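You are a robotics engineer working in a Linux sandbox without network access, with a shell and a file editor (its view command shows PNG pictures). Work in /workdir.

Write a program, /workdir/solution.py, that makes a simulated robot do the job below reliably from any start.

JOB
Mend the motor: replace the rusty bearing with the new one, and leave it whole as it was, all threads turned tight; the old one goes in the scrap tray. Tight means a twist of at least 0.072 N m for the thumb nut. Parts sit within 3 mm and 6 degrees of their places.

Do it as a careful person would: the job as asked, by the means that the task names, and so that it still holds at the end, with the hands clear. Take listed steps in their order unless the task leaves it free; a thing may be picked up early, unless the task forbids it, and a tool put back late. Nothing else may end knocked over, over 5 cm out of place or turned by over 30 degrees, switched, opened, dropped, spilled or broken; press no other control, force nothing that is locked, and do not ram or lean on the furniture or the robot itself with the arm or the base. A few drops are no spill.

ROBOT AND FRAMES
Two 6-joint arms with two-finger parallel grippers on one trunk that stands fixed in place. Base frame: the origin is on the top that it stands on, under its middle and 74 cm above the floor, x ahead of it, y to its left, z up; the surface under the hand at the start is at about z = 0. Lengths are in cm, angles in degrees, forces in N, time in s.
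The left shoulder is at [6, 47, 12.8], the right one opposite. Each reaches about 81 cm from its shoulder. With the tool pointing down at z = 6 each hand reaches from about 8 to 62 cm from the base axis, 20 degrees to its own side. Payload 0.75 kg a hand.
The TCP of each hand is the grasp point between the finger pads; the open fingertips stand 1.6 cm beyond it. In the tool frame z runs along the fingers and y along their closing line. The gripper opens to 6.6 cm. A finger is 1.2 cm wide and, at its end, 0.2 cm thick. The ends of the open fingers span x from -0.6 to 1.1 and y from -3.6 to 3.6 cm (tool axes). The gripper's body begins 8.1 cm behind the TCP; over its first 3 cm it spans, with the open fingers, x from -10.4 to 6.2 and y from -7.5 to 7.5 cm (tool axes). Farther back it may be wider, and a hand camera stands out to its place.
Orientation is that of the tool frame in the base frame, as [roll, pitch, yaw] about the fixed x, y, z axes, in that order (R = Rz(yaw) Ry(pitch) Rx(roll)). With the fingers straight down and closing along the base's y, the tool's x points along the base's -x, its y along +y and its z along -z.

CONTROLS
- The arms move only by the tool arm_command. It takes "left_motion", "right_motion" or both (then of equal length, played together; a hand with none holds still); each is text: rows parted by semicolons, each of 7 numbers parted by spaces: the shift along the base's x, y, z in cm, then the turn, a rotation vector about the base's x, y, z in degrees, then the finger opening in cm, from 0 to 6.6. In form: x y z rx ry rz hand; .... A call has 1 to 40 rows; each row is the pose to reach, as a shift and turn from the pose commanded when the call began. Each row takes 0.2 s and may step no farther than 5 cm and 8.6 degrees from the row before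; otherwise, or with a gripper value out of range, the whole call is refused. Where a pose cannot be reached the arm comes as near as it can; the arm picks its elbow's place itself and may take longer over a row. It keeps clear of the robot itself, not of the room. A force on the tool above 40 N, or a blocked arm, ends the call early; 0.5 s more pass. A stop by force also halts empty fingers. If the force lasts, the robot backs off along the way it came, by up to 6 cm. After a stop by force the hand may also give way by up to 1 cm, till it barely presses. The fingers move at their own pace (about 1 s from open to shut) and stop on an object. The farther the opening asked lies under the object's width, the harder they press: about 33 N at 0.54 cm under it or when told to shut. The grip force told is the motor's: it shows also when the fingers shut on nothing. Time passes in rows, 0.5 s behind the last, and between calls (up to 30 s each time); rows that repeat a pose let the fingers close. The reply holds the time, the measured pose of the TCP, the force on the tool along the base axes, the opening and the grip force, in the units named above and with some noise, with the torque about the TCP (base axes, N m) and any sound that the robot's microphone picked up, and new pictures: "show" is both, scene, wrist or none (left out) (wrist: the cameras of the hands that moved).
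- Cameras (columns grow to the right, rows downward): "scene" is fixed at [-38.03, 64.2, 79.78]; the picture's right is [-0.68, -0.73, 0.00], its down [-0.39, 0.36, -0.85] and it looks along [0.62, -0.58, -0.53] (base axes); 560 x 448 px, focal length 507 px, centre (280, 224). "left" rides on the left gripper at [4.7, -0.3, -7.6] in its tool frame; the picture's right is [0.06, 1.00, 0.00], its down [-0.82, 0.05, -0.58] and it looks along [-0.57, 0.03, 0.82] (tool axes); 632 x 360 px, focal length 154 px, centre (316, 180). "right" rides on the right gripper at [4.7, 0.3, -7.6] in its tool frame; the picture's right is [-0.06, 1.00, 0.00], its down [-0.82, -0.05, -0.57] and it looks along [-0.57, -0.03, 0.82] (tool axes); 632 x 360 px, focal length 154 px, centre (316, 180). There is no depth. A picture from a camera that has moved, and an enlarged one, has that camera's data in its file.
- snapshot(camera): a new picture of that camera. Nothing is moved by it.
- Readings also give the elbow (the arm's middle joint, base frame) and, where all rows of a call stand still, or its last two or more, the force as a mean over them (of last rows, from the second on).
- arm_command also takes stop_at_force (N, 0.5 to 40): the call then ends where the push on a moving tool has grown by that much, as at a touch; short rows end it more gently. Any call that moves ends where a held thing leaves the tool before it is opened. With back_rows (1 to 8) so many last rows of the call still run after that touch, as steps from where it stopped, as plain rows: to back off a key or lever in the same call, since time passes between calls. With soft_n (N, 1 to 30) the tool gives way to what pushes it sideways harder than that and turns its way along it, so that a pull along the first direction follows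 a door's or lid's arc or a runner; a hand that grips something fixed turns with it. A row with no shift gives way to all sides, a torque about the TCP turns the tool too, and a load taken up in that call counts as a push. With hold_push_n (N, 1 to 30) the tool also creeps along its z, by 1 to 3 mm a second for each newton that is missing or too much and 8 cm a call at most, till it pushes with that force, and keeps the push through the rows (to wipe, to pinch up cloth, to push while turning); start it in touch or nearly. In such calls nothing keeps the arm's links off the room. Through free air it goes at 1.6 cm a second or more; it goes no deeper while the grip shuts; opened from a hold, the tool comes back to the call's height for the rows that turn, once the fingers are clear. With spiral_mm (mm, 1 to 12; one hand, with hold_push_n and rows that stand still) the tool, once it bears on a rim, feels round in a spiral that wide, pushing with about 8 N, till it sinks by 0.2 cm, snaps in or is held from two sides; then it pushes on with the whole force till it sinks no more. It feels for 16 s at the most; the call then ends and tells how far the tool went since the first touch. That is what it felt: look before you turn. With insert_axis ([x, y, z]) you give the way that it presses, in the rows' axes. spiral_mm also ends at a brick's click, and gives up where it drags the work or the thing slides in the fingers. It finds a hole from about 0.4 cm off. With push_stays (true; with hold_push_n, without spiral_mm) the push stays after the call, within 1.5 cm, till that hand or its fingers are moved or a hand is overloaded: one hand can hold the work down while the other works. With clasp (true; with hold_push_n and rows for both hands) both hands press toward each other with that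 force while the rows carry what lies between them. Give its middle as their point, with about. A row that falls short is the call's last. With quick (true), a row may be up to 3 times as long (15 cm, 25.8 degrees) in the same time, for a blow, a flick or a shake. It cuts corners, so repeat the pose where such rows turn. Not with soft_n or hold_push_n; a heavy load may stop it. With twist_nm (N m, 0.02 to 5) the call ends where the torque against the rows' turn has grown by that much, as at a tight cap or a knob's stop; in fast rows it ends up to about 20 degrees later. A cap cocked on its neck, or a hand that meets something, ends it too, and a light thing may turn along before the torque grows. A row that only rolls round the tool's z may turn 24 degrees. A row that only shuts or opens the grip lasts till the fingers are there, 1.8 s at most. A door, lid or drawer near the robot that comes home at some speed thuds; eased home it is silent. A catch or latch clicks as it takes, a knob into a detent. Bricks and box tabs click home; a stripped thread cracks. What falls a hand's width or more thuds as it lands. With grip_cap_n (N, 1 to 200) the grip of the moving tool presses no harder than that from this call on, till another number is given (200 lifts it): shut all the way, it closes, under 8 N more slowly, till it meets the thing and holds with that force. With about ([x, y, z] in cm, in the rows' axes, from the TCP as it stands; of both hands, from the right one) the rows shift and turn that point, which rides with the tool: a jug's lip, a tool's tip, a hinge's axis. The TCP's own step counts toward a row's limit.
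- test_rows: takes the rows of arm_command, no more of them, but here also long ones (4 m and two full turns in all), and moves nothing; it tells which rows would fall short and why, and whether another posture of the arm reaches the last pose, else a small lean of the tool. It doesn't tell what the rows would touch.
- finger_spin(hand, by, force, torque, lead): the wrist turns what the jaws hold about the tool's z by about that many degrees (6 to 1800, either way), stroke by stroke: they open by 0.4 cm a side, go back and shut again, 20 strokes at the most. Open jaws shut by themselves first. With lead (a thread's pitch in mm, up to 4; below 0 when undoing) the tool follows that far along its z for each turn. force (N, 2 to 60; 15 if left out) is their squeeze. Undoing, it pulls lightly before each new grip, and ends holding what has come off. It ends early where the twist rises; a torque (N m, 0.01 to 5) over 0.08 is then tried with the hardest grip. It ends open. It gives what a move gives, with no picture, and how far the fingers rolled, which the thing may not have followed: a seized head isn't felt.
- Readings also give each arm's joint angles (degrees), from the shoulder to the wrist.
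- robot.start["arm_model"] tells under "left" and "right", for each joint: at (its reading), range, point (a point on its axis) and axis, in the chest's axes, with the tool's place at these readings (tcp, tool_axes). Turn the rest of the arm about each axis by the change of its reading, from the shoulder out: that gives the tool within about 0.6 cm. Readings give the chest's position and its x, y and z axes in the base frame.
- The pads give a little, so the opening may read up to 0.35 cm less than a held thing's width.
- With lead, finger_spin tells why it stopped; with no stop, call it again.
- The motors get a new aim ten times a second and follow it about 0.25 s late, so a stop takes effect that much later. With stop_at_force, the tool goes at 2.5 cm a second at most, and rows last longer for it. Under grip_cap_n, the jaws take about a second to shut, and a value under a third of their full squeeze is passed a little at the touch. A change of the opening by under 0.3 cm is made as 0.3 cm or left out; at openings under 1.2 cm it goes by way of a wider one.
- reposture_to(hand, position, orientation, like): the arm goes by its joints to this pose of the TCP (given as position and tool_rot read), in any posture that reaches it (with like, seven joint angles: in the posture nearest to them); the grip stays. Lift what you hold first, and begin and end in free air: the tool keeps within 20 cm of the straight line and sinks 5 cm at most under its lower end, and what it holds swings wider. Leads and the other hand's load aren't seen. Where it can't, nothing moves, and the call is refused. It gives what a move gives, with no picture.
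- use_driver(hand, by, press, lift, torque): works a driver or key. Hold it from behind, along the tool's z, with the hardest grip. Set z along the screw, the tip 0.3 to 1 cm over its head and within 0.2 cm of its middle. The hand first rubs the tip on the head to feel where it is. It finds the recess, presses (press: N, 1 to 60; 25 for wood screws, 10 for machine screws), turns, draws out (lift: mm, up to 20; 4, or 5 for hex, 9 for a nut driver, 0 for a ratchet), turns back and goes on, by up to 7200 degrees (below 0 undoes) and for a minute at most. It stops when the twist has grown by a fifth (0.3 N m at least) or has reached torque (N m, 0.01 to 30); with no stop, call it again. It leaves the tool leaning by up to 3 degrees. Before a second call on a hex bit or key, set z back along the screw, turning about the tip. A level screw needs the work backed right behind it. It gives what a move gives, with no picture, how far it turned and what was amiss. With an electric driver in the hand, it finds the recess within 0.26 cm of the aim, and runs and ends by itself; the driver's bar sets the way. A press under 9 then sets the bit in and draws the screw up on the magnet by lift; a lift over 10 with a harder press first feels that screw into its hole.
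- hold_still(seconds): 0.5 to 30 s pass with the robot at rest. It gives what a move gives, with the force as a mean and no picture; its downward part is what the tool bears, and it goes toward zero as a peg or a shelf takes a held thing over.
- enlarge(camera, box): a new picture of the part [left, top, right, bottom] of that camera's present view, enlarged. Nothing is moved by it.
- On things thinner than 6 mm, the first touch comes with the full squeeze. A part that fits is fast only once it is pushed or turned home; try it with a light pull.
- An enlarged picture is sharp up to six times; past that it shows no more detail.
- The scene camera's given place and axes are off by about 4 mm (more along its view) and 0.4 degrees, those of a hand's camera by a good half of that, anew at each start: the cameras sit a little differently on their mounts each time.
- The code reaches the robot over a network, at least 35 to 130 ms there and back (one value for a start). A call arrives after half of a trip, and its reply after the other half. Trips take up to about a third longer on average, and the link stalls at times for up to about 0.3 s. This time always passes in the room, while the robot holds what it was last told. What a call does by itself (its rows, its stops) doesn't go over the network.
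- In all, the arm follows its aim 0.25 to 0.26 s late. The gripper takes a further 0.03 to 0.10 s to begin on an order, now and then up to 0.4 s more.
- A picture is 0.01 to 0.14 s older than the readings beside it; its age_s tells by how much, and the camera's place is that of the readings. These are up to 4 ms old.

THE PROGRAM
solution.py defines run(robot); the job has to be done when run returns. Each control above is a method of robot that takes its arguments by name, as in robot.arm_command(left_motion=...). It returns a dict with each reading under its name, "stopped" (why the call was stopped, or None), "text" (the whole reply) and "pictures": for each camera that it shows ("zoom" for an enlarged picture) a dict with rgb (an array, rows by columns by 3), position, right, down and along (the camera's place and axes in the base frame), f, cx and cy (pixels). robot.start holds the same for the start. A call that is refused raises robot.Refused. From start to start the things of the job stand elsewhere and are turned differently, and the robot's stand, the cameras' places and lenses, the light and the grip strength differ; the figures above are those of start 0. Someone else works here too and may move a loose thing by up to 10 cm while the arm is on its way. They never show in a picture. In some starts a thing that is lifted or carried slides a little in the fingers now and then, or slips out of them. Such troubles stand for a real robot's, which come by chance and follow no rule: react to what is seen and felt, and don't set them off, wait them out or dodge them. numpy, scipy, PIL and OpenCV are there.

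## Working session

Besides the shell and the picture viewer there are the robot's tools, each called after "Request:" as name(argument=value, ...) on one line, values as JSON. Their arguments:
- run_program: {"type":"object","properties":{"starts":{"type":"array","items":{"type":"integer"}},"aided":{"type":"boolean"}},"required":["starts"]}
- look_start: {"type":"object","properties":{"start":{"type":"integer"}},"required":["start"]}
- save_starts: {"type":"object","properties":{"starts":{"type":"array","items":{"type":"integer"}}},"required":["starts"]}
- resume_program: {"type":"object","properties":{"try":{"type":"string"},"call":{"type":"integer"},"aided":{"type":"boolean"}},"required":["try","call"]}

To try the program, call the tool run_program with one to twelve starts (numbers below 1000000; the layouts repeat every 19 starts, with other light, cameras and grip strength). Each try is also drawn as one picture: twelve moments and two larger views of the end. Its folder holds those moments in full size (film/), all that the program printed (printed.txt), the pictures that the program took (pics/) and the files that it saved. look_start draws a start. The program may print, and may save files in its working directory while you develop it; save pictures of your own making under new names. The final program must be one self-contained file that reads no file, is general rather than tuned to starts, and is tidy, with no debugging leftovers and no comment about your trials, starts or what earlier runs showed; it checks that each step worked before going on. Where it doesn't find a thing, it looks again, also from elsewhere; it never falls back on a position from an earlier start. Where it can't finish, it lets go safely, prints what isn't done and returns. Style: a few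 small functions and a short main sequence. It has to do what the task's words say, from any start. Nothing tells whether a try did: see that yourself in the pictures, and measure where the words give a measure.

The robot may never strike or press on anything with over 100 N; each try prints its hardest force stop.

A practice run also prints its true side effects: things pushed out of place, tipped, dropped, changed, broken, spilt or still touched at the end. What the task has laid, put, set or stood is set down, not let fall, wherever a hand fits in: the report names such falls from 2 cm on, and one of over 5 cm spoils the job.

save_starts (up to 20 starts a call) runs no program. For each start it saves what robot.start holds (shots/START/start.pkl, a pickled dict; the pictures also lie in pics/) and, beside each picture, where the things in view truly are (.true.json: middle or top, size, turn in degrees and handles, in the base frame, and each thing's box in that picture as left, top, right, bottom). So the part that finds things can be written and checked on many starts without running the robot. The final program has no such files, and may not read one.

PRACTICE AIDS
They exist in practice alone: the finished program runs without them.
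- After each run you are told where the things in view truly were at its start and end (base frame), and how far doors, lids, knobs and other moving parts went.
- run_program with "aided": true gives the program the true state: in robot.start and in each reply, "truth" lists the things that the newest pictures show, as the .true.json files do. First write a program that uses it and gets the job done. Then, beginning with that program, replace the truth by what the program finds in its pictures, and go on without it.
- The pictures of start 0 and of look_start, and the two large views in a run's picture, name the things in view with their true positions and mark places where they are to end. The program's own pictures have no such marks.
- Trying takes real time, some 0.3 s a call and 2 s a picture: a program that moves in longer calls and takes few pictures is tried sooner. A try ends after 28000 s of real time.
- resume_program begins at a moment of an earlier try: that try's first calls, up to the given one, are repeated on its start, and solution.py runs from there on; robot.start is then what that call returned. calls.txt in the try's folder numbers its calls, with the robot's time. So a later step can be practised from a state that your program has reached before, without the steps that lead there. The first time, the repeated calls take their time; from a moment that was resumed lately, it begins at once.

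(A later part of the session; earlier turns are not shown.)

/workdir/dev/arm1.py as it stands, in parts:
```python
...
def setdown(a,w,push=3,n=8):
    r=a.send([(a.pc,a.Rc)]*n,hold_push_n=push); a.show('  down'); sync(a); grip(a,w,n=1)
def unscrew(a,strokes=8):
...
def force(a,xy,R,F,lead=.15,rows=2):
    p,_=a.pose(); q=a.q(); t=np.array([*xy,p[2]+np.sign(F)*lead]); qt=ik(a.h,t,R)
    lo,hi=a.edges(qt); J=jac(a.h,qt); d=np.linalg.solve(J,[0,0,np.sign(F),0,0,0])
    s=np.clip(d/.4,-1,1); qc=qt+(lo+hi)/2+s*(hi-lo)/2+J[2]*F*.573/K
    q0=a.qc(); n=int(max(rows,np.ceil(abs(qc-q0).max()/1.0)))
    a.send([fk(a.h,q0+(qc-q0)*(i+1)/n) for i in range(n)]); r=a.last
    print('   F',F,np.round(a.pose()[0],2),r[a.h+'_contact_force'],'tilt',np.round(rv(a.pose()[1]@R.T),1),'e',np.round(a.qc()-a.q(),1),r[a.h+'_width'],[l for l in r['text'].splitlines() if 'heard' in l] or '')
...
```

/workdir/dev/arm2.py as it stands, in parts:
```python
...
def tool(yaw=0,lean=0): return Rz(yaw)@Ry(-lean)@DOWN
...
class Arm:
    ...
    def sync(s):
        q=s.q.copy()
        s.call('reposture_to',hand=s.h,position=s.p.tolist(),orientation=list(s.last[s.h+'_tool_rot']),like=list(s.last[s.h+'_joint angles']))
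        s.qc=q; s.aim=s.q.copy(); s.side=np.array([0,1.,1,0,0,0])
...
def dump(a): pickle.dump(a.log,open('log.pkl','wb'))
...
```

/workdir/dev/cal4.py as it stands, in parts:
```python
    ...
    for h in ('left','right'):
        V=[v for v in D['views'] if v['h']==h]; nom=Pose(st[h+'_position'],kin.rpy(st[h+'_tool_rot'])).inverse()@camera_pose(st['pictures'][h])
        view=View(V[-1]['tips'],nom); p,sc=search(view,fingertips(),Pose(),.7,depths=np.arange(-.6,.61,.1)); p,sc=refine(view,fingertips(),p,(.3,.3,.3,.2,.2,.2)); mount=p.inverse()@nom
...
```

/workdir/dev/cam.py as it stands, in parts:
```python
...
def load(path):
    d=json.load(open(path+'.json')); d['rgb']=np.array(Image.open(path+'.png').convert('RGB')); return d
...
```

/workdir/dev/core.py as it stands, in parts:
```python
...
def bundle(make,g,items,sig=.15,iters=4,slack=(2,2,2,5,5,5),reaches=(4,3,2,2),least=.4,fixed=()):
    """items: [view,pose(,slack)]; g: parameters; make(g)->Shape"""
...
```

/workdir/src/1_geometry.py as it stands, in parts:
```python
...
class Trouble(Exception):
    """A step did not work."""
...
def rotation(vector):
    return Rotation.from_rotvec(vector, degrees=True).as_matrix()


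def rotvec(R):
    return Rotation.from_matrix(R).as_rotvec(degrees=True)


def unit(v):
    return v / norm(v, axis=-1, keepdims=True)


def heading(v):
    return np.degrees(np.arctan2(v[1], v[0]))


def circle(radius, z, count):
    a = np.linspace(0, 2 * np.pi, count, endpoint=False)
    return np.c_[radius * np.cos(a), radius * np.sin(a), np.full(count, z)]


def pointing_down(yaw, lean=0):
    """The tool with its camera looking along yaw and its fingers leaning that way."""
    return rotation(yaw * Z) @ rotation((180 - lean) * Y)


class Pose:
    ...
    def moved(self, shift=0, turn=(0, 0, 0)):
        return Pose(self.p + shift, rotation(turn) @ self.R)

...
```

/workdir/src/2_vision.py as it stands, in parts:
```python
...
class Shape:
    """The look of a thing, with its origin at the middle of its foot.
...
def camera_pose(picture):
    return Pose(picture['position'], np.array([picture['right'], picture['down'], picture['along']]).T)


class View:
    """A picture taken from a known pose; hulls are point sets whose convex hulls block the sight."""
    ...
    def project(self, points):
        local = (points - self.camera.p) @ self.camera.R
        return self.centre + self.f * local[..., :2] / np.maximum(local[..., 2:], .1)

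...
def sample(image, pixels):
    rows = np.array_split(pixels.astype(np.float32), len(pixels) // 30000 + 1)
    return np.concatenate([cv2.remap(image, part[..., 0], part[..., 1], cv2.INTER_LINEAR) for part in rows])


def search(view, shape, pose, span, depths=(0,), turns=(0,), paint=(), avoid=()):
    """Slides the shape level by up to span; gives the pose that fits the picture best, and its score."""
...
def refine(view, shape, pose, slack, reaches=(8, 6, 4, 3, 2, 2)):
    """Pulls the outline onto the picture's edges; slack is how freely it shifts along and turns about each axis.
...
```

View /tmp/m.png

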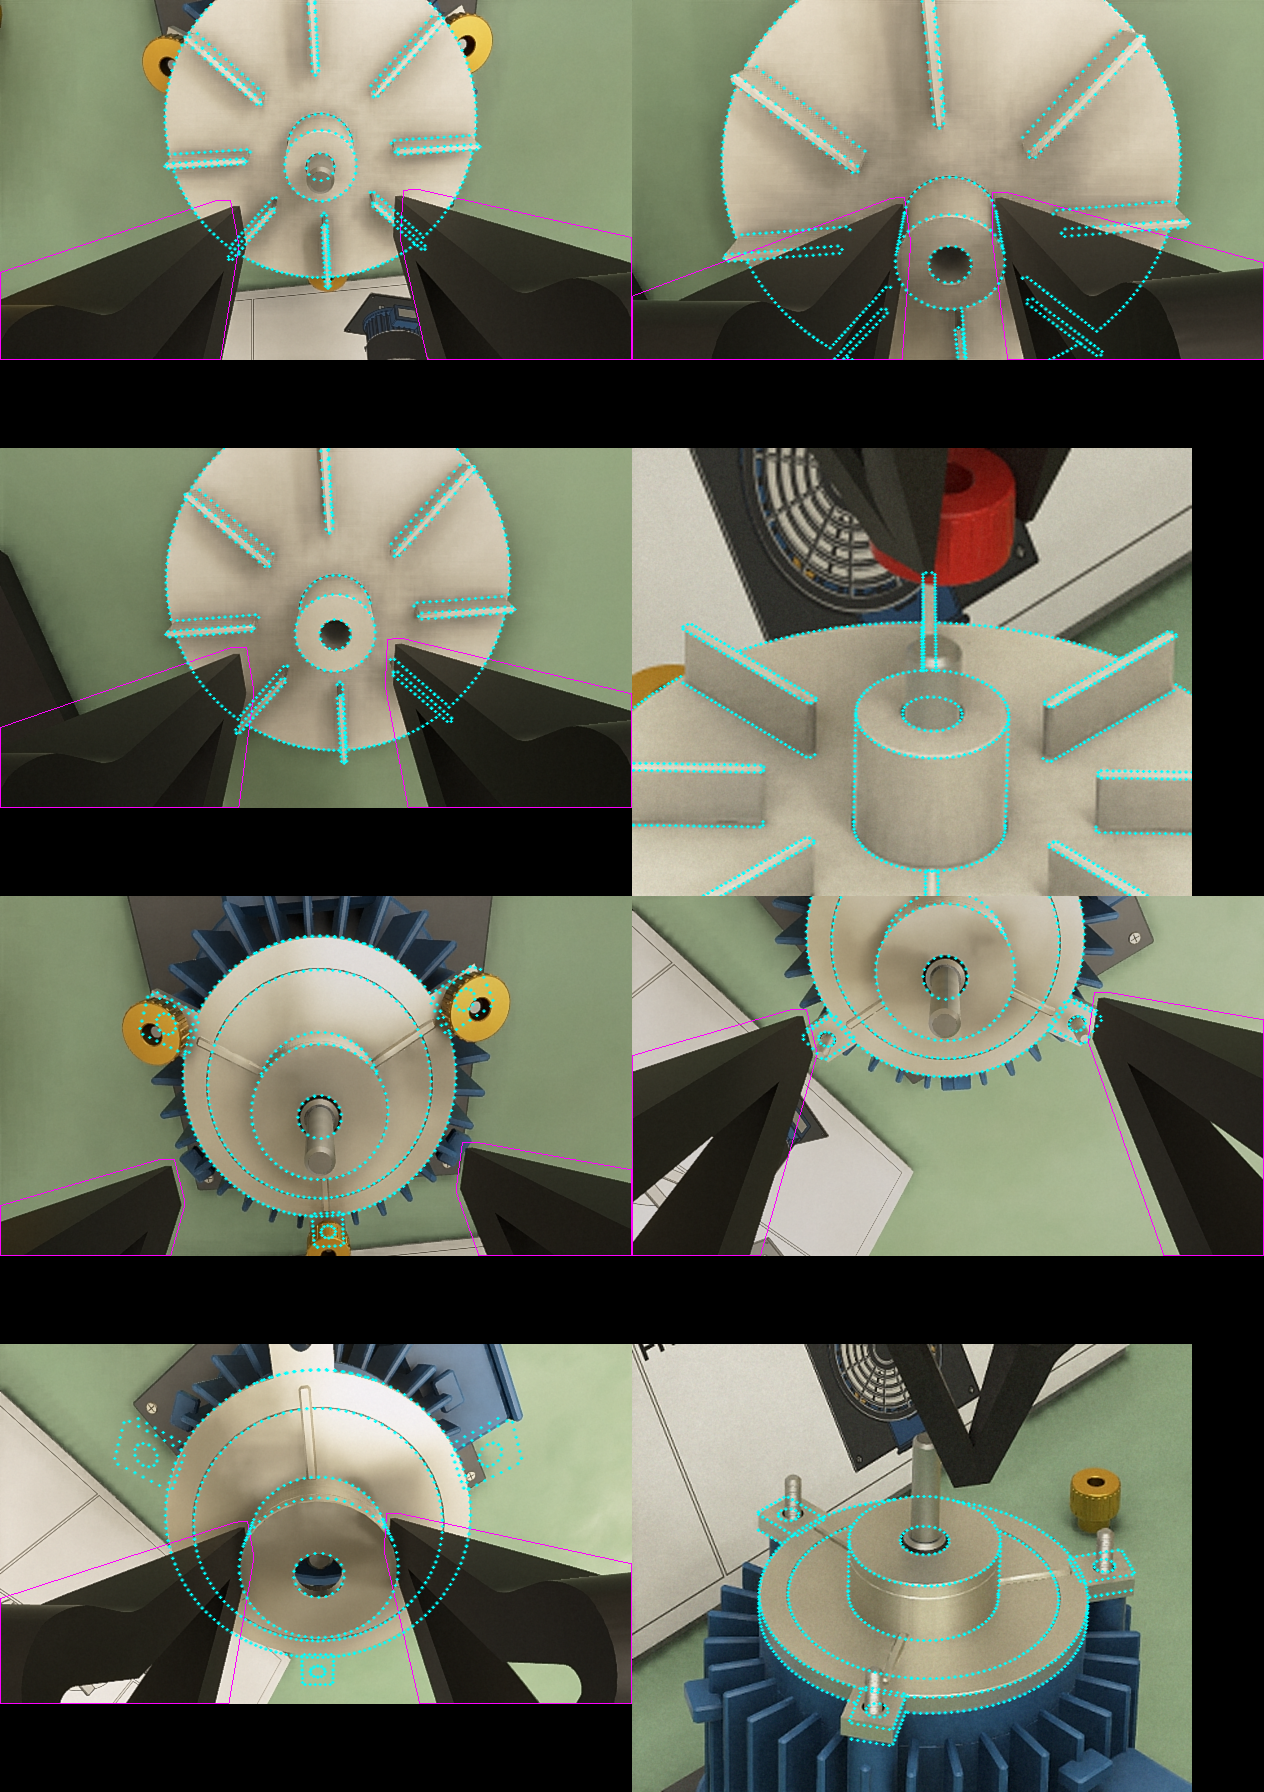

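```bash
cd /workdir/src
cat > 3_shapes.py <<'E'
# ---------------------------------------------------------------- what things look like

THIRDS = (0, 120, 240)
STUD_CIRCLE = 5.4
SHAFT_TOP = 17.0
COWL_SEAT = 9.22
GRILLE = 8.58

COWL = Shape([(6.68, 0, GRILLE), (1.5, GRILLE, 10.08)], rings=[(0, 0, 5.94, GRILLE)],
             paint=[('dark', 6.3, GRILLE)])
PLATE = Shape(boxes=[(-8.57, 8.57, 8.57, 0, .76, 0)], bulk=[(0, 0, 6.68, .7, COWL_SEAT + GRILLE)])
MOTOR = Shape([(r, COWL_SEAT + bottom, COWL_SEAT + top) for r, bottom, top in COWL.rounds], PLATE.boxes,
              [(x, y, r, COWL_SEAT + z) for x, y, r, z in COWL.rings[:-4]], bulk=[(0, 0, 6.3, .7, COWL_SEAT)],
              paint=[('dark', 6.3, COWL_SEAT + GRILLE), ('thing', 7, .76)], symmetry=90)
COLLAR = Shape([(1.0, .05, 1.2)], rings=[(0, 0, .43, 1.2)], paint=[('red', .72, 1.2)])
FAN = Shape([(5.2, 0, .2), (1.094, .2, 2.19)], [(2.4, 5.1, .088, .2, 1.17, a) for a in range(0, 360, 45)],
            [(0, 0, .425, 2.19)], paint=[('pale', 4, .2)], symmetry=45)
NUT = Shape([(.825, .6, 1.8), (.62, 0, .6)], rings=[(0, 0, .277, 1.8)], paint=[('gold', .55, 1.8)])
SHIELD = Shape([(4.65, .45, 1), (2.12, 1, 2.89)],
               [(*box, a) for box in ((4.5, 6.11, .61, .45, 1), (2.1, 4.3, .1, 1, 1.15)) for a in THIRDS],
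               [(0, 0, .68, 2.89), (0, 0, 3.825, 1), *[(x, y, .3, z) for x, y, z in circle(STUD_CIRCLE, 1, 3)]],
               paint=[('pale', 3.4, 1)], symmetry=120)
RACES = dict(rounds=[(1.6, .06, 1.6)], rings=[(0, 0, r, 1.6) for r in (.615, .896, 1.305)])
NEW_BEARING = Shape(**RACES, paint=[('red', 1.1, 1.6)])
OLD_BEARING = Shape(**RACES, paint=[('thing', 1.1, 1.6)])
TRAY = Shape(boxes=[(-6.5, 6.5, 5, 0, 2.8, 0)], paint=[('gold', 3.5, 2.8)], symmetry=180)


def fingertips(width):
    lines = []
    for side in (-1, 1):
        near, far, outer, up_far, up_near = np.array([
            (.89, 0, 1.64), (-.115, 0, 1.64), (.89, .155, 1.64), (-.39, 0, 0), (1.11, .55, .6)]) + width / 2 * Y
        lines += [np.array(ends) * (1, side, 1) for ends in ((near, far), (far, up_far), (near, outer), (outer, up_near))]
    return Shape(lines=lines)


def finger_hull(width, side):
    sections = (1.7, (-.15, .92), .2), (-4, (-1.2, 2.3), 2.4), (-6.5, (-2, 2.5), 4)
    return np.array([(x, side * (width / 2 + y), z) for z, xs, thick in sections for x in xs for y in (0, thick)])


E
cat > 4_arm.py <<'E'
# ---------------------------------------------------------------- the arms

UPPER_ARM, FOREARM, HAND = np.array([5.955, 0, 30]), 30, 19.97
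STIFFNESS = np.array([43, 265, 227, 10.4, 37, 10.4])    # of the joints, in N m per radian
REACH = 58.3                                            # the farthest that the wrist goes from the shoulder with ease
WIDE = 6.6
PAD, TIP_CORNER = np.array([.33, 0, 1.05]), np.array([.89, 0, 1.64])
HAND_UNDERSIDE = np.array([*[(x, y, -8.1) for x in np.linspace(-10.4, 6.2, 5) for y in np.linspace(-7.5, 7.5, 5)],
                           *[(0, y, -4) for y in (-5.5, -2, 2, 5.5)], (6, 0, -6.5)])


class Arm:
    """One arm. Its joints are soft and have play, so it is commanded in joint steps that allow for both."""

    def __init__(self, robot, side):
        self.robot, self.side, start = robot, side, robot.start
        self.shoulder = np.round(np.add(start['chest position'], start['arm_model'][side]['point'][1]), 1)
        self.inward = -np.sign(self.shoulder[1])
        self.lens = start['pictures'][side]
        self.offsets, self.opening = np.zeros(6), WIDE    # offsets: the true joint angles less their readings
        self.read(start)
        self.given_mount = self.mount = self.forward(self.q).inverse() @ camera_pose(self.lens)
        self.resync()

    # ---- kinematics

    def forward(self, q):
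        upper = rotation(q[0] * Z) @ rotation(q[1] * Y)
        fore = upper @ rotation((q[2] - 90) * Y)
        hand = fore @ Rotation.from_euler('XYX', q[3:], degrees=True).as_matrix()
        return Pose(self.shoulder + upper @ UPPER_ARM + FOREARM * fore[:, 0] + HAND * hand[:, 0], hand @ rotation(90 * Y))

    def inverse(self, pose):
        wrist, upper = pose(-HAND * Z) - self.shoulder, norm(UPPER_ARM)
        bend = np.arccos(np.clip((wrist @ wrist - upper ** 2 - FOREARM ** 2) / (2 * upper * FOREARM), -1, 1))
        rise = np.arctan2(norm(wrist[:2]), wrist[2]) - np.arctan2(FOREARM * np.sin(bend), upper + FOREARM * np.cos(bend))
        crook = np.arctan2(UPPER_ARM[0], UPPER_ARM[2])
        q = heading(wrist), np.degrees(rise - crook), np.degrees(bend + crook)
        hand = (rotation(q[0] * Z) @ rotation((q[1] + q[2] - 90) * Y)).T @ pose.R @ rotation(-90 * Y)
        return np.r_[q, Rotation.from_matrix(hand).as_euler('XYX', degrees=True)]

    def jacobian(self):
        """How the TCP shifts, in cm, for a degree of each joint."""
        return np.array([self.forward(self.q + d).p - self.forward(self.q).p for d in 1e-3 * np.eye(6)]).T / 1e-3

    @property
    def pose(self):
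        return self.forward(self.q + self.offsets)

    def radius(self, point):
        return norm((point - self.shoulder)[:2])

    def bearing(self, point):
        return heading(point - self.shoulder)

    def polar(self, radius, bearing, z):
        return self.shoulder * (1, 1, 0) + rotation(bearing * Z) @ (radius, 0, z)

    def comfortable(self, pose, reach=REACH):
        """Whether the pose is in reach with the elbow not sticking out backwards, where the wall is."""
        q = self.inverse(pose)
        elbow = rotation(q[0] * Z) @ rotation(q[1] * Y) @ UPPER_ARM
        return norm(pose(-HAND * Z) - self.shoulder) <= reach and self.inward * elbow[1] > -3 - max(elbow[0], 0)

    def eased(self, pose):
        """The pose, leaned by as little as makes it comfortable."""
        across = unit(np.cross(Z, pose.p - self.shoulder))
        for lean in sorted(range(-50, 51), key=abs):
            if self.comfortable(pose.moved(turn=lean * across)):
                return pose.moved(turn=lean * across)
        raise Trouble('a place is out of reach')

    # ---- commands

    def read(self, reply):
        self.reply, self.width = reply, reply[self.side + '_width']
        R = Rotation.from_euler('xyz', reply[self.side + '_tool_rot'], degrees=True).as_matrix()
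        self.q = self.inverse(Pose(reply[self.side + '_position'], R))

    def resync(self):
        """Makes the commanded pose a known one: the present reading."""
        self.read(self.robot.hold_still(seconds=.5))
        self.command, self.slack = self.q, np.array([0, 1, 1, 0, 0, 0])
        position, orientation, like = (list(self.reply[self.side + key]) for key in ('_position', '_tool_rot', '_joint angles'))
        try:
            self.read(self.robot.reposture_to(hand=self.side, position=position, orientation=orientation, like=like))
        except self.robot.Refused:
            pass

    def lead(self, q, slack):
        """How far the command stands from joints at q that have taken up their play (slack: -1 to 1 for each)."""
        radius = self.radius(self.forward(q).p)
        sag = np.array([0, .35 + .014 * radius, .35, 0, 0, 0])
        return slack * np.array([.1, .13 + .014 * radius, .17, .08, .1, .15]) - sag

    def send(self, commands, may_stop=False, **options):
        """Plays joint commands as rows; gives the reply."""
        for first in range(0, len(commands), 40):
            chunk, origin = commands[first:first + 40], self.forward(self.command)
            rows = [(*(pose.p - origin.p), *rotvec(pose.R @ origin.R.T), self.opening) for pose in map(self.forward, chunk)]
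            motion = ';'.join(' '.join(f'{value:.3f}' for value in row) for row in rows)
            reply = self.robot.arm_command(**{self.side + '_motion': motion}, **options)
            self.command = chunk[-1]
            self.read(reply)
            if reply['stopped'] or 'hold_push_n' in options:
                self.resync()
            if reply['stopped']:
                if may_stop:
                    break
                raise Trouble(reply['stopped'])
        return reply

    def steps(self, a, b, shift=3, turn=5):
        """Joint angles from a (left out) to b, no more than shift and turn apart at the tool."""
        start, end = self.forward(a), self.forward(b)
        count = int(max(norm(end.p - start.p) / shift, norm(rotvec(end.R @ start.R.T)) / turn, abs(b[5] - a[5]) / 24) + .999)
        return list(np.linspace(a, b, max(count, 1) + 1)[1:])

    def follow(self, path):
        """Takes the joints along a path of readings."""
        q, commands = self.q, [self.command]
        for target in path:
            slack = np.clip(self.slack + (target - q) / .03, -1, 1)
            command = commands[-1] + target - q + self.lead(target, slack) - self.lead(q, self.slack)
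            commands += self.steps(commands[-1], command, 4.5, 8)
            q, self.slack = target, slack
        self.send(commands[1:])

    def line(self, target, step=3, ease=False):
        """Moves the tool to the target: straight on short ways, round the shoulder on long ones."""
        start = self.pose
        ends = np.array([(self.radius(pose.p), self.bearing(pose.p), pose.p[2]) for pose in (start, target)])
        attitudes = [rotation(-bearing * Z) @ pose.R for pose, (_, bearing, _) in zip((start, target), ends)]
        turn, path = rotvec(attitudes[1] @ attitudes[0].T), []
        count = int(max(norm(target.p - start.p) / step, norm(rotvec(target.R @ start.R.T)) / 5)) + 1
        for share in np.linspace(0, 1, count + 1)[1:]:
            place = ends[0] + share * (ends[1] - ends[0])
            pose = Pose(self.polar(*place), rotation(place[1] * Z) @ rotation(share * turn) @ attitudes[0])
            path.append(self.inverse(self.eased(pose) if ease else pose) - self.offsets)
        self.follow(path)

    def centre(self, point):
        """Brings the TCP over the point to a fraction of a millimetre, by the two joints that have least friction."""
        for _ in range(8):
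            error, J = (point - self.pose.p)[:2], self.jacobian()[:2, [0, 4]]
            if norm(error) < .04:
                return
            turns = np.linalg.solve(J, error)
            turns[norm(J, axis=0) * abs(turns) < .02] = 0
            self.follow([self.q + .8 * turns @ np.eye(6)[[0, 4]]])

    def go(self, target):
        """Moves to a near pose and makes sure of getting there."""
        self.line(target, step=1.5)
        for _ in range(3):
            error = target.p - self.pose.p
            if error[2] < -.8 or norm(error) > 2:
                raise Trouble('the hand met something')
            if abs(error[2]) < .1 and norm(error) < .3 and norm(rotvec(target.R @ self.pose.R.T)) < .7:
                break
            self.line(target)
        self.centre(target.p)

    def travel(self, target, level):
        """Goes up until the TCP is at level, across, and down to the target."""
        start = self.pose
        if norm((target.p - start.p)[:2]) > 3:
            ends = [Pose([*pose.p[:2], max(level, pose.p[2])], pose.R) for pose in (start, target)]
            way = [ends[0]]
            if abs(self.bearing(start.p) - self.bearing(target.p)) > 15:
                radius = min(self.radius(start.p), self.radius(target.p), 33 + HAND * norm(target.R[:2, 2]))
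                way += [Pose(self.polar(radius, self.bearing(end.p), end.p[2]), end.R) for end in ends]
            for pose in [*way, ends[1]]:
                if norm(pose.p - self.pose.p) > 1.5:
                    self.line(pose, ease=True)
        self.line(target, ease=True)

    def strain(self, target, force):
        """Commands the target and, on top, what bends the joints' springs by that upward force."""
        q, bend = self.inverse(target) - self.offsets, np.degrees(np.degrees(self.jacobian()[2]) / 100 * force / STIFFNESS)
        self.slack = np.sign(bend) * (0, 1, 1, 0, 1, 0)
        return self.send(self.steps(self.command, q + bend + self.lead(q, self.slack), .5, 1.5), may_stop=force < 0)

    def relax(self):
        """Takes all strain off the joints, where they stand."""
        self.slack = np.zeros(6)
        self.send(self.steps(self.command, self.q + self.lead(self.q, self.slack), 1, 2))

    def roll(self, angle, **options):
        """Turns the last joint alone to that reading; gives the reply."""
        return self.send(self.steps(self.command, np.r_[self.command[:5], angle], turn=24), **options)

    def fingers(self, opening):
        self.opening = opening
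        self.send([self.command])

    def push_down(self, force, seek=False):
        """Lowers the tool until it pushes with the force; with seek it feels for a hole on the way."""
        options = dict(spiral_mm=4) if seek else {}
        self.send([self.command] * (3 if seek else 8), may_stop=True, hold_push_n=force, insert_axis=[0, 0, -1], **options)

    # ---- the hand's camera

    def view(self, points=None):
        """A new picture, enlarged about the points if any are given."""
        if points is None:
            picture = self.robot.snapshot(camera=self.side)['pictures'][self.side]
        else:
            local, size = (self.pose @ self.mount).inverse()(points), np.array(self.lens['rgb'].shape[1::-1])
            pixels = (self.lens['cx'], self.lens['cy']) + self.lens['f'] * local[:, :2] / np.maximum(local[:, 2:], 1)
            low, high = np.clip(pixels.min(0), 0, size), np.clip(pixels.max(0), 0, size)
            half = size * max(1 / 6, *((high - low) / size)) / 2
            middle = np.clip((low + high) / 2, half, size - half)
            box = [int(round(value)) for value in (*(middle - half), *(middle + half))]
            picture = self.robot.enlarge(camera=self.side, box=box)['pictures']['zoom']
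        self.q = self.inverse(camera_pose(picture) @ self.given_mount.inverse())
        return View(picture, self.pose @ self.mount, [self.pose(finger_hull(self.width, side)) for side in (-1, 1)])

    def view_of(self, shape, pose, margin):
        return self.view(pose(np.vstack([circle(shape.radius + margin, z, 12) for z in (0, shape.height)])))

    def calibrate_mount(self):
        """Finds where the camera sits on the hand from the look of the fingertips; tells whether it did."""
        tips = fingertips(self.width)
        view = self.view(self.pose(np.vstack(tips.lines) * (1, 1.25, 1)))
        view = View(dict(rgb=view.rgb, f=view.f, cx=view.centre[0] + .5, cy=view.centre[1] + .5), self.given_mount)
        pose, _ = search(view, tips, Pose(), .9, depths=np.arange(-.8, .81, .1))
        pose, share = refine(view, tips, pose, (.3, .3, .3, .2, .2, .2))
        if share > .7:
            self.mount = pose.inverse() @ self.given_mount
        return share > .7


E
python3 - <<'E'
import pickle
L=pickle.load(open('/workdir/runs/025_start0/log.pkl','rb'))
for n,a,r,qc in L:
    if 'heard' in r['text'] or 'spiral_mm' in a: print(n,{k:v for k,v in a.items() if 'motion' not in k},[k for k in r if 'left' not in k and 'right' not in k],repr(r['stopped']),[l for l in r['text'].splitlines() if not l.startswith(('left','right','chest'))])
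E
```

```text
arm_command {} ['stopped', 'text', 'time', 'chest position', 'chest axes', 'heard', 'stops so far', 'truth', 'pictures'] None ['time: 797.8', 'heard: snap', 'stops so far: 4, the hardest at 76 N']
```

```bash
cd /workdir/src && cat > 5_bench.py <<'E'
# ---------------------------------------------------------------- the bench

LEVEL = 22.5    # the height of the TCP at which empty fingers pass over the whole motor
MOTOR_KEYS = np.vstack([circle(10, 0, 4), circle(6.7, COWL_SEAT + GRILLE, 4)])


def fit_motor(view, guess):
    """The pose of the closed motor in a picture whose camera may be some degrees off."""
    height = COWL_SEAT + GRILLE
    cowl, _ = search(view, COWL, guess.moved(COWL_SEAT * Z), 5.5, depths=np.linspace(-2, 2, 7))
    top = cowl(GRILLE * Z)
    plate, _ = search(view, PLATE, Pose(top - height * Z, guess.R), 2.5, turns=range(-12, 13, 3))
    up = unit(top - plate.p)
    return refine(view, MOTOR, Pose(top - height * up, plate.R).moved(turn=np.degrees(np.cross(Z, up))), (2, 2, 2, 5, 5, 5))


def solve_calibration(arms, sights, guess):
    """Sets the arms' joint offsets to agree with the sights (arm, readings, motor in the camera's frame).

    Gives the motor's pose and each sight's remaining error.
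    """
    def motor(x):
        return guess.moved((*x[:2], 0), x[2] * Z)

    def errors(x):
        offsets = dict(zip(arms, x[3:].reshape(-1, 6)))
        return np.array([unit((arm.forward(q + offsets[arm]) @ arm.mount).inverse()(motor(x)(MOTOR_KEYS))) - unit(seen(MOTOR_KEYS))
                         for arm, q, seen in sights]).reshape(len(sights), -1) / .002

    spread = np.r_[3, 3, 6, np.tile([1, 1, 1.5, 2.5, 2.5, 2.5], len(arms))]
    x = least_squares(lambda x: np.r_[x / spread, errors(x).ravel()], np.zeros(len(spread)), loss='soft_l1').x
    for arm, offsets in zip(arms, x[3:].reshape(-1, 6)):
        arm.offsets = offsets
    return motor(x), np.sqrt(np.mean(errors(x) ** 2, axis=1))


class Bench:
    """The two arms, the motor's place, and a map of how high things may stand on the table."""

    CELLS = np.stack(np.meshgrid(np.arange(-40., 80), np.arange(-70., 71), [0], indexing='ij'), -1)[:, :, 0]

    def __init__(self, robot):
        self.robot, self.arms = robot, [Arm(robot, side) for side in ('left', 'right')]
        self.motor, self.views, self.heights = None, [], None

    def rest(self, arm):
        home = Pose(arm.polar(30, 10 * arm.inward, 31), pointing_down(10 * arm.inward))
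        if norm(home.p - arm.pose.p) > 5:
            arm.travel(home, LEVEL + 6)

    def use(self, arm):
        for other in self.arms:
            if other is not arm:
                self.rest(other)
        return arm

    def scene_view(self):
        picture = self.robot.snapshot(camera='scene')['pictures']['scene']
        return View(picture, camera_pose(picture))

    def overview(self, arm, bearing, radius=33):
        """Looks down from high up, in a direction from the shoulder that counts towards the middle of the table."""
        bearing *= arm.inward
        self.use(arm).travel(Pose(arm.polar(radius, bearing, 31), pointing_down(bearing)), 31)
        return arm.view()

    def survey(self):
        """Looks over the whole table and maps where it is bare."""
        self.views = [self.overview(arm, bearing) for arm in self.arms for bearing in (100, 55, 10)] + [self.scene_view()]
        self.heights = np.full(self.CELLS.shape[:2], 30.)
        for view in self.views:
            bare = cv2.erode(view.colours['table'] * view.free, np.ones((3, 3)))
            for z in range(0, 30, 2):
                seen = sample(bare, view.project(self.CELLS + z * Z)) > .99
                self.heights[seen] = np.minimum(self.heights[seen], z)

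    def candidates(self, shape, turns=(0,), paint=(), avoid=()):
        """Poses on the table that look like the shape in the overviews, the likeliest first."""
        found = [search(view, shape, Pose((20, 0, 0)), 55, turns=turns, paint=paint, avoid=avoid) for view in self.views]
        poses = []
        for pose, _ in sorted(found, key=lambda one: -sum(s for other, s in found if norm(other.p - one[0].p) < 4) - one[1]):
            if all(norm(pose.p - other.p) > 4 for other in poses):
                poses.append(pose)
        return poses

    def calibrate(self):
        """Finds the motor and, from how it looks to the hands, the errors of their cameras and joints."""
        for arm in self.arms:
            self.rest(arm)
        for arm in self.arms:
            if not any(self.overview(arm, bearing) and arm.calibrate_mount() for bearing in (25, 50, 75)):
                raise Trouble('the fingertips were not seen')
        self.views = [self.overview(arm, bearing) for arm in self.arms for bearing in (55, 10)] + [self.scene_view()]
        for guess in self.candidates(MOTOR, turns=range(-45, 45, 10)):
            self.motor, sights = guess, []
            if all(self.sight_motor(arm, sights) for arm in self.arms):
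                return
        raise Trouble('the motor was not found')

    def sight_motor(self, arm, sights):
        """Adds sights of the motor from several postures; tells whether enough of them fit together."""
        radius, bearing, wanted = arm.radius(self.motor.p), arm.bearing(self.motor.p), len(sights) + 4
        for back, swing, z, yaw, lean in ((12, 0, 32, 0, 0), (9, -12, 31, 45, 0), (9, 12, 31, -45, 0), (4, 0, 25, 0, 15),
                                          (14, -8, 30, 20, 0), (14, 8, 30, -20, 0), (7, 0, 29, 0, 10)):
            place = arm.polar(min(radius - back, 52 - back + lean / 3), bearing + swing, z)
            self.use(arm).line(Pose(place, pointing_down(bearing + swing + yaw, lean)), ease=True)
            view = arm.view(self.motor(np.vstack([circle(15, 0, 12), circle(9.5, 19, 12)])))
            seen, share = fit_motor(view, self.motor)
            if share > .72:
                sights.append((arm, arm.q, view.camera.inverse() @ seen))
                self.motor, errors = solve_calibration(self.arms, sights, self.motor)
                if len(sights) > 2 and errors.max() > 3:
                    del sights[errors.argmax()]
                    self.motor, _ = solve_calibration(self.arms, sights, self.motor)
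            if len(sights) == wanted:
                break
        return len(sights) >= wanted - 1


E
cat > /workdir/dev/hooks.py <<'E'
# ======== DEV HOOKS ========
import pickle as _pk, time as _time, os as _os
np.set_printoptions(precision=2,suppress=True,linewidth=200)
LOG=[]; _R={}
class Spy:
    def __init__(s,r): s._r=r; s.start=r.start; s.Refused=r.Refused; s.n=0; s.t=0; s.truth=r.start.get('truth')
    def __getattr__(s,name):
        if name.startswith('_'): raise AttributeError(name)
        def f(**k):
            r=getattr(s._r,name)(**k); s.n+=1; s.t=r.get('time',s.t)
            if r.get('truth'): s.truth=r['truth']
            if r.get('stopped') and 'twist_nm' not in k: say('STOP',name,r['stopped'][:170])
            if r.get('heard'): say('HEARD',r['heard'])
            return r
        return f
def say(*a): print('%4d %6.1f'%(_R['r'].n,_R['r'].t),*a,flush=True)
def _pack(v): return dict(jpg=cv2.imencode('.jpg',v.rgb,[1,97,cv2.IMWRITE_JPEG_SAMPLING_FACTOR,0x111111])[1],free=np.packbits(v.free>.5),f=v.f,centre=v.centre,camera=(v.camera.p,v.camera.R))
def keep(tag,view,**k): LOG.append(dict(tag=tag,n=_R['r'].n,view=_pack(view),truth=_R['r'].truth,**k))
def flush(): _pk.dump(LOG,open('log.pkl','wb'))
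_fit_motor=fit_motor
def fit_motor(view,guess):
    p,s=_fit_motor(view,guess); say('motor',p.p,rotvec(p.R),'%.2f'%s); keep('motor',view,shape='MOTOR',pose=(p.p,p.R),share=s); return p,s
_solve=solve_calibration
def solve_calibration(arms,sights,guess):
    m,e=_solve(arms,sights,guess)
    if len(sights)%4==0 or e.max()>3: say('solve',m.p,'%.2f'%heading(m.R[:,0]),[a.offsets for a in arms],e)
    return m,e
E
cat > /workdir/dev/build.py <<'E'
import glob,sys
src=''.join(open(f).read() for f in sorted(glob.glob('/workdir/src/[0-9]*.py'))).rstrip()+'\n'
for f in sys.argv[1:]: src+='\n\n'+open('/workdir/dev/'+f+'.py').read()
open('/workdir/solution.py','w').write(src); compile(src,'solution.py','exec'); print(len(src.splitlines()),'lines')
E
cat > /workdir/dev/t1.py <<'E'
def run(robot):
    _R['r']=robot=Spy(robot)
    try:
        b=Bench(robot); t=_time.process_time(); b.calibrate(); say('cpu',_time.process_time()-t,[(a.mount@a.given_mount.inverse()).p for a in b.arms])
        for v in b.views: keep('pre',v)
        b.survey()
        for v in b.views: keep('survey',v)
        LOG.append(dict(tag='state',truth=robot.start['truth'],motor=(b.motor.p,b.motor.R),offsets=[a.offsets for a in b.arms],mounts=[(a.mount.p,a.mount.R) for a in b.arms]))
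        say('done')
    finally: flush()
E
cd /workdir; python3 dev/build.py hooks t1
```

```text
683 lines
```

Request:
run_program(starts=[0,7], aided=true)

```text
start 0: the program ran to its end; ended at 101 s after 83 calls; force stops 0; side effects: none; picture: runs/027_start0/film.png
truly, at the start (base frame, cm): new bearing middle [9.5, -6.6, 0.8], turned -85.0 degrees; fan wheel middle [25.0, -1.0, 14.8], turned -90.0 degrees; fan cowl middle [25.0, -1.0, 14.3], turned -90.0 degrees; scrap tray top [22.8, -25.6, 0.4], turned 146.0 degrees; scrap tray middle [22.8, -25.6, 1.4], turned 146.0 degrees; leaflet middle [49.1, -6.4, 13.3], turned -87.0 degrees
truly, at the end (base frame, cm): new bearing middle [9.5, -6.6, 0.8], turned -85.0 degrees; fan wheel middle [25.0, -1.0, 14.8], turned -90.0 degrees; thumb nut middle [30.4, -1.0, 12.5], turned -90.0 degrees; fan cowl middle [25.0, -1.0, 14.3], turned -90.0 degrees; scrap tray top [22.8, -25.6, 0.4], turned 146.0 degrees; scrap tray middle [22.8, -25.6, 1.4], turned 146.0 degrees; leaflet middle [49.1, -6.4, 13.3], turned -87.0 degrees
  40   41.0 motor [23.78 -2.48  0.31] [-2.45  1.51  0.25] 0.81
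  42   43.4 motor [25.57  0.09  0.09] [ 0.07 -0.21  1.62] 0.89
  44   46.9 motor [25.45 -0.97 -0.18] [-0.08  0.25  0.35] 0.91
  46   49.3 motor [25.42 -0.86 -0.04] [-0.18  0.07  0.88] 0.91
  46   49.3 solve [25.39 -0.68  0.  ] 0.81 [array([ 0.01,  0.82, -1.04,  2.37,  1.71,  0.36]), array([0., 0., 0., 0., 0., 0.])] [0.5  0.88 0.76 0.69]
  52   59.3 motor [25.77 -3.71 -0.83] [-3.55 -0.38  3.34] 0.82
  54   61.8 motor [25.5  -0.68 -0.05] [-0.07 -0.14  1.08] 0.93
  56   65.7 motor [25.5  -0.6  -0.04] [0.07 0.21 0.74] 0.90
  58   68.4 motor [25.33 -0.35 -0.02] [0.07 0.12 0.9 ] 0.89
  58   68.4 solve [25.48 -0.58  0.  ] 0.91 [array([ 0.15,  0.73, -0.88,  2.37,  1.68,  0.38]), array([ 0.25,  0.  , -0.19,  2.  , -3.04,  3.29])] [0.5  0.92 0.75 0.68 0.5  0.71 0.71 0.6 ]
  58   68.4 cpu 5.5979282679999995 [array([0.05, 0.21, 0.02]), array([ 0.22, -0.01, -0.46])]
  83  101.0 done

start 7: the program ran to its end; ended at 108 s after 85 calls; force stops 0; side effects: none; picture: runs/027_start7/film.png
truly, at the start (base frame, cm): new bearing middle [22.4, 17.4, 0.8], turned -71.0 degrees; fan wheel middle [20.0, 4.0, 14.8], turned -90.0 degrees; thumb nut middle [25.4, 4.0, 12.5], turned -90.0 degrees; thumb nut middle [17.3, 8.7, 12.5], turned -90.0 degrees; fan cowl middle [20.0, 4.0, 14.3], turned -90.0 degrees; scrap tray top [25.9, -15.0, 0.4], turned 114.0 degrees; scrap tray middle [25.9, -15.0, 1.4], turned 114.0 degrees; leaflet middle [46.6, 7.2, 13.3], turned -90.0 degrees
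truly, at the end (base frame, cm): new bearing middle [22.4, 17.4, 0.8], turned -71.0 degrees; fan wheel middle [20.0, 4.0, 14.8], turned -90.0 degrees; thumb nut middle [25.4, 4.0, 12.5], turned -90.0 degrees; fan cowl middle [20.0, 4.0, 14.3], turned -90.0 degrees; scrap tray top [25.9, -15.0, 0.4], turned 114.0 degrees; scrap tray middle [25.9, -15.0, 1.4], turned 114.0 degrees; leaflet middle [46.6, 7.2, 13.3], turned -90.0 degrees
  42   46.6 motor [21.85  5.76 -0.8 ] [ 2.6  -1.72  0.96] 0.82
  44   48.9 motor [19.89  3.58 -0.04] [-0.04  0.13 -0.36] 0.87
  46   52.6 motor [20.04  3.41 -0.01] [ 0.12 -0.34 -0.91] 0.85
  48   55.1 motor [19.95  3.33  0.08] [ 0.02  0.03 -0.9 ] 0.92
  48   55.1 solve [19.9   3.58  0.  ] -0.74 [array([-0.01, -0.53, -0.11, -2.52, -1.36,  0.95]), array([0., 0., 0., 0., 0., 0.])] [0.4  0.52 0.55 0.46]
  54   65.3 motor [21.75  5.18 -0.03] [ 1.07 -1.72 -4.49] 0.92
  56   67.7 motor [19.7   3.75  0.11] [ 0.03 -0.24 -1.04] 0.94
  58   71.5 motor [20.21  3.65 -0.09] [-0.26  0.29 -0.55] 0.90
  60   74.1 motor [20.26  3.81 -0.  ] [-0.11 -0.12 -0.67] 0.91
  60   74.1 solve [20.   3.8  0. ] -0.60 [array([ 0.19, -0.82,  0.29, -2.52, -1.44,  0.99]), array([-1.05, -0.63,  0.41,  1.23,  1.77, -4.46])] [0.47 0.54 0.65 0.42 0.5  0.68 0.42 0.44]
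  60   74.1 cpu 6.100768171 [array([0.21, 0.07, 0.02]), array([-0.19,  0.29,  0.  ])]
  85  107.5 done
```

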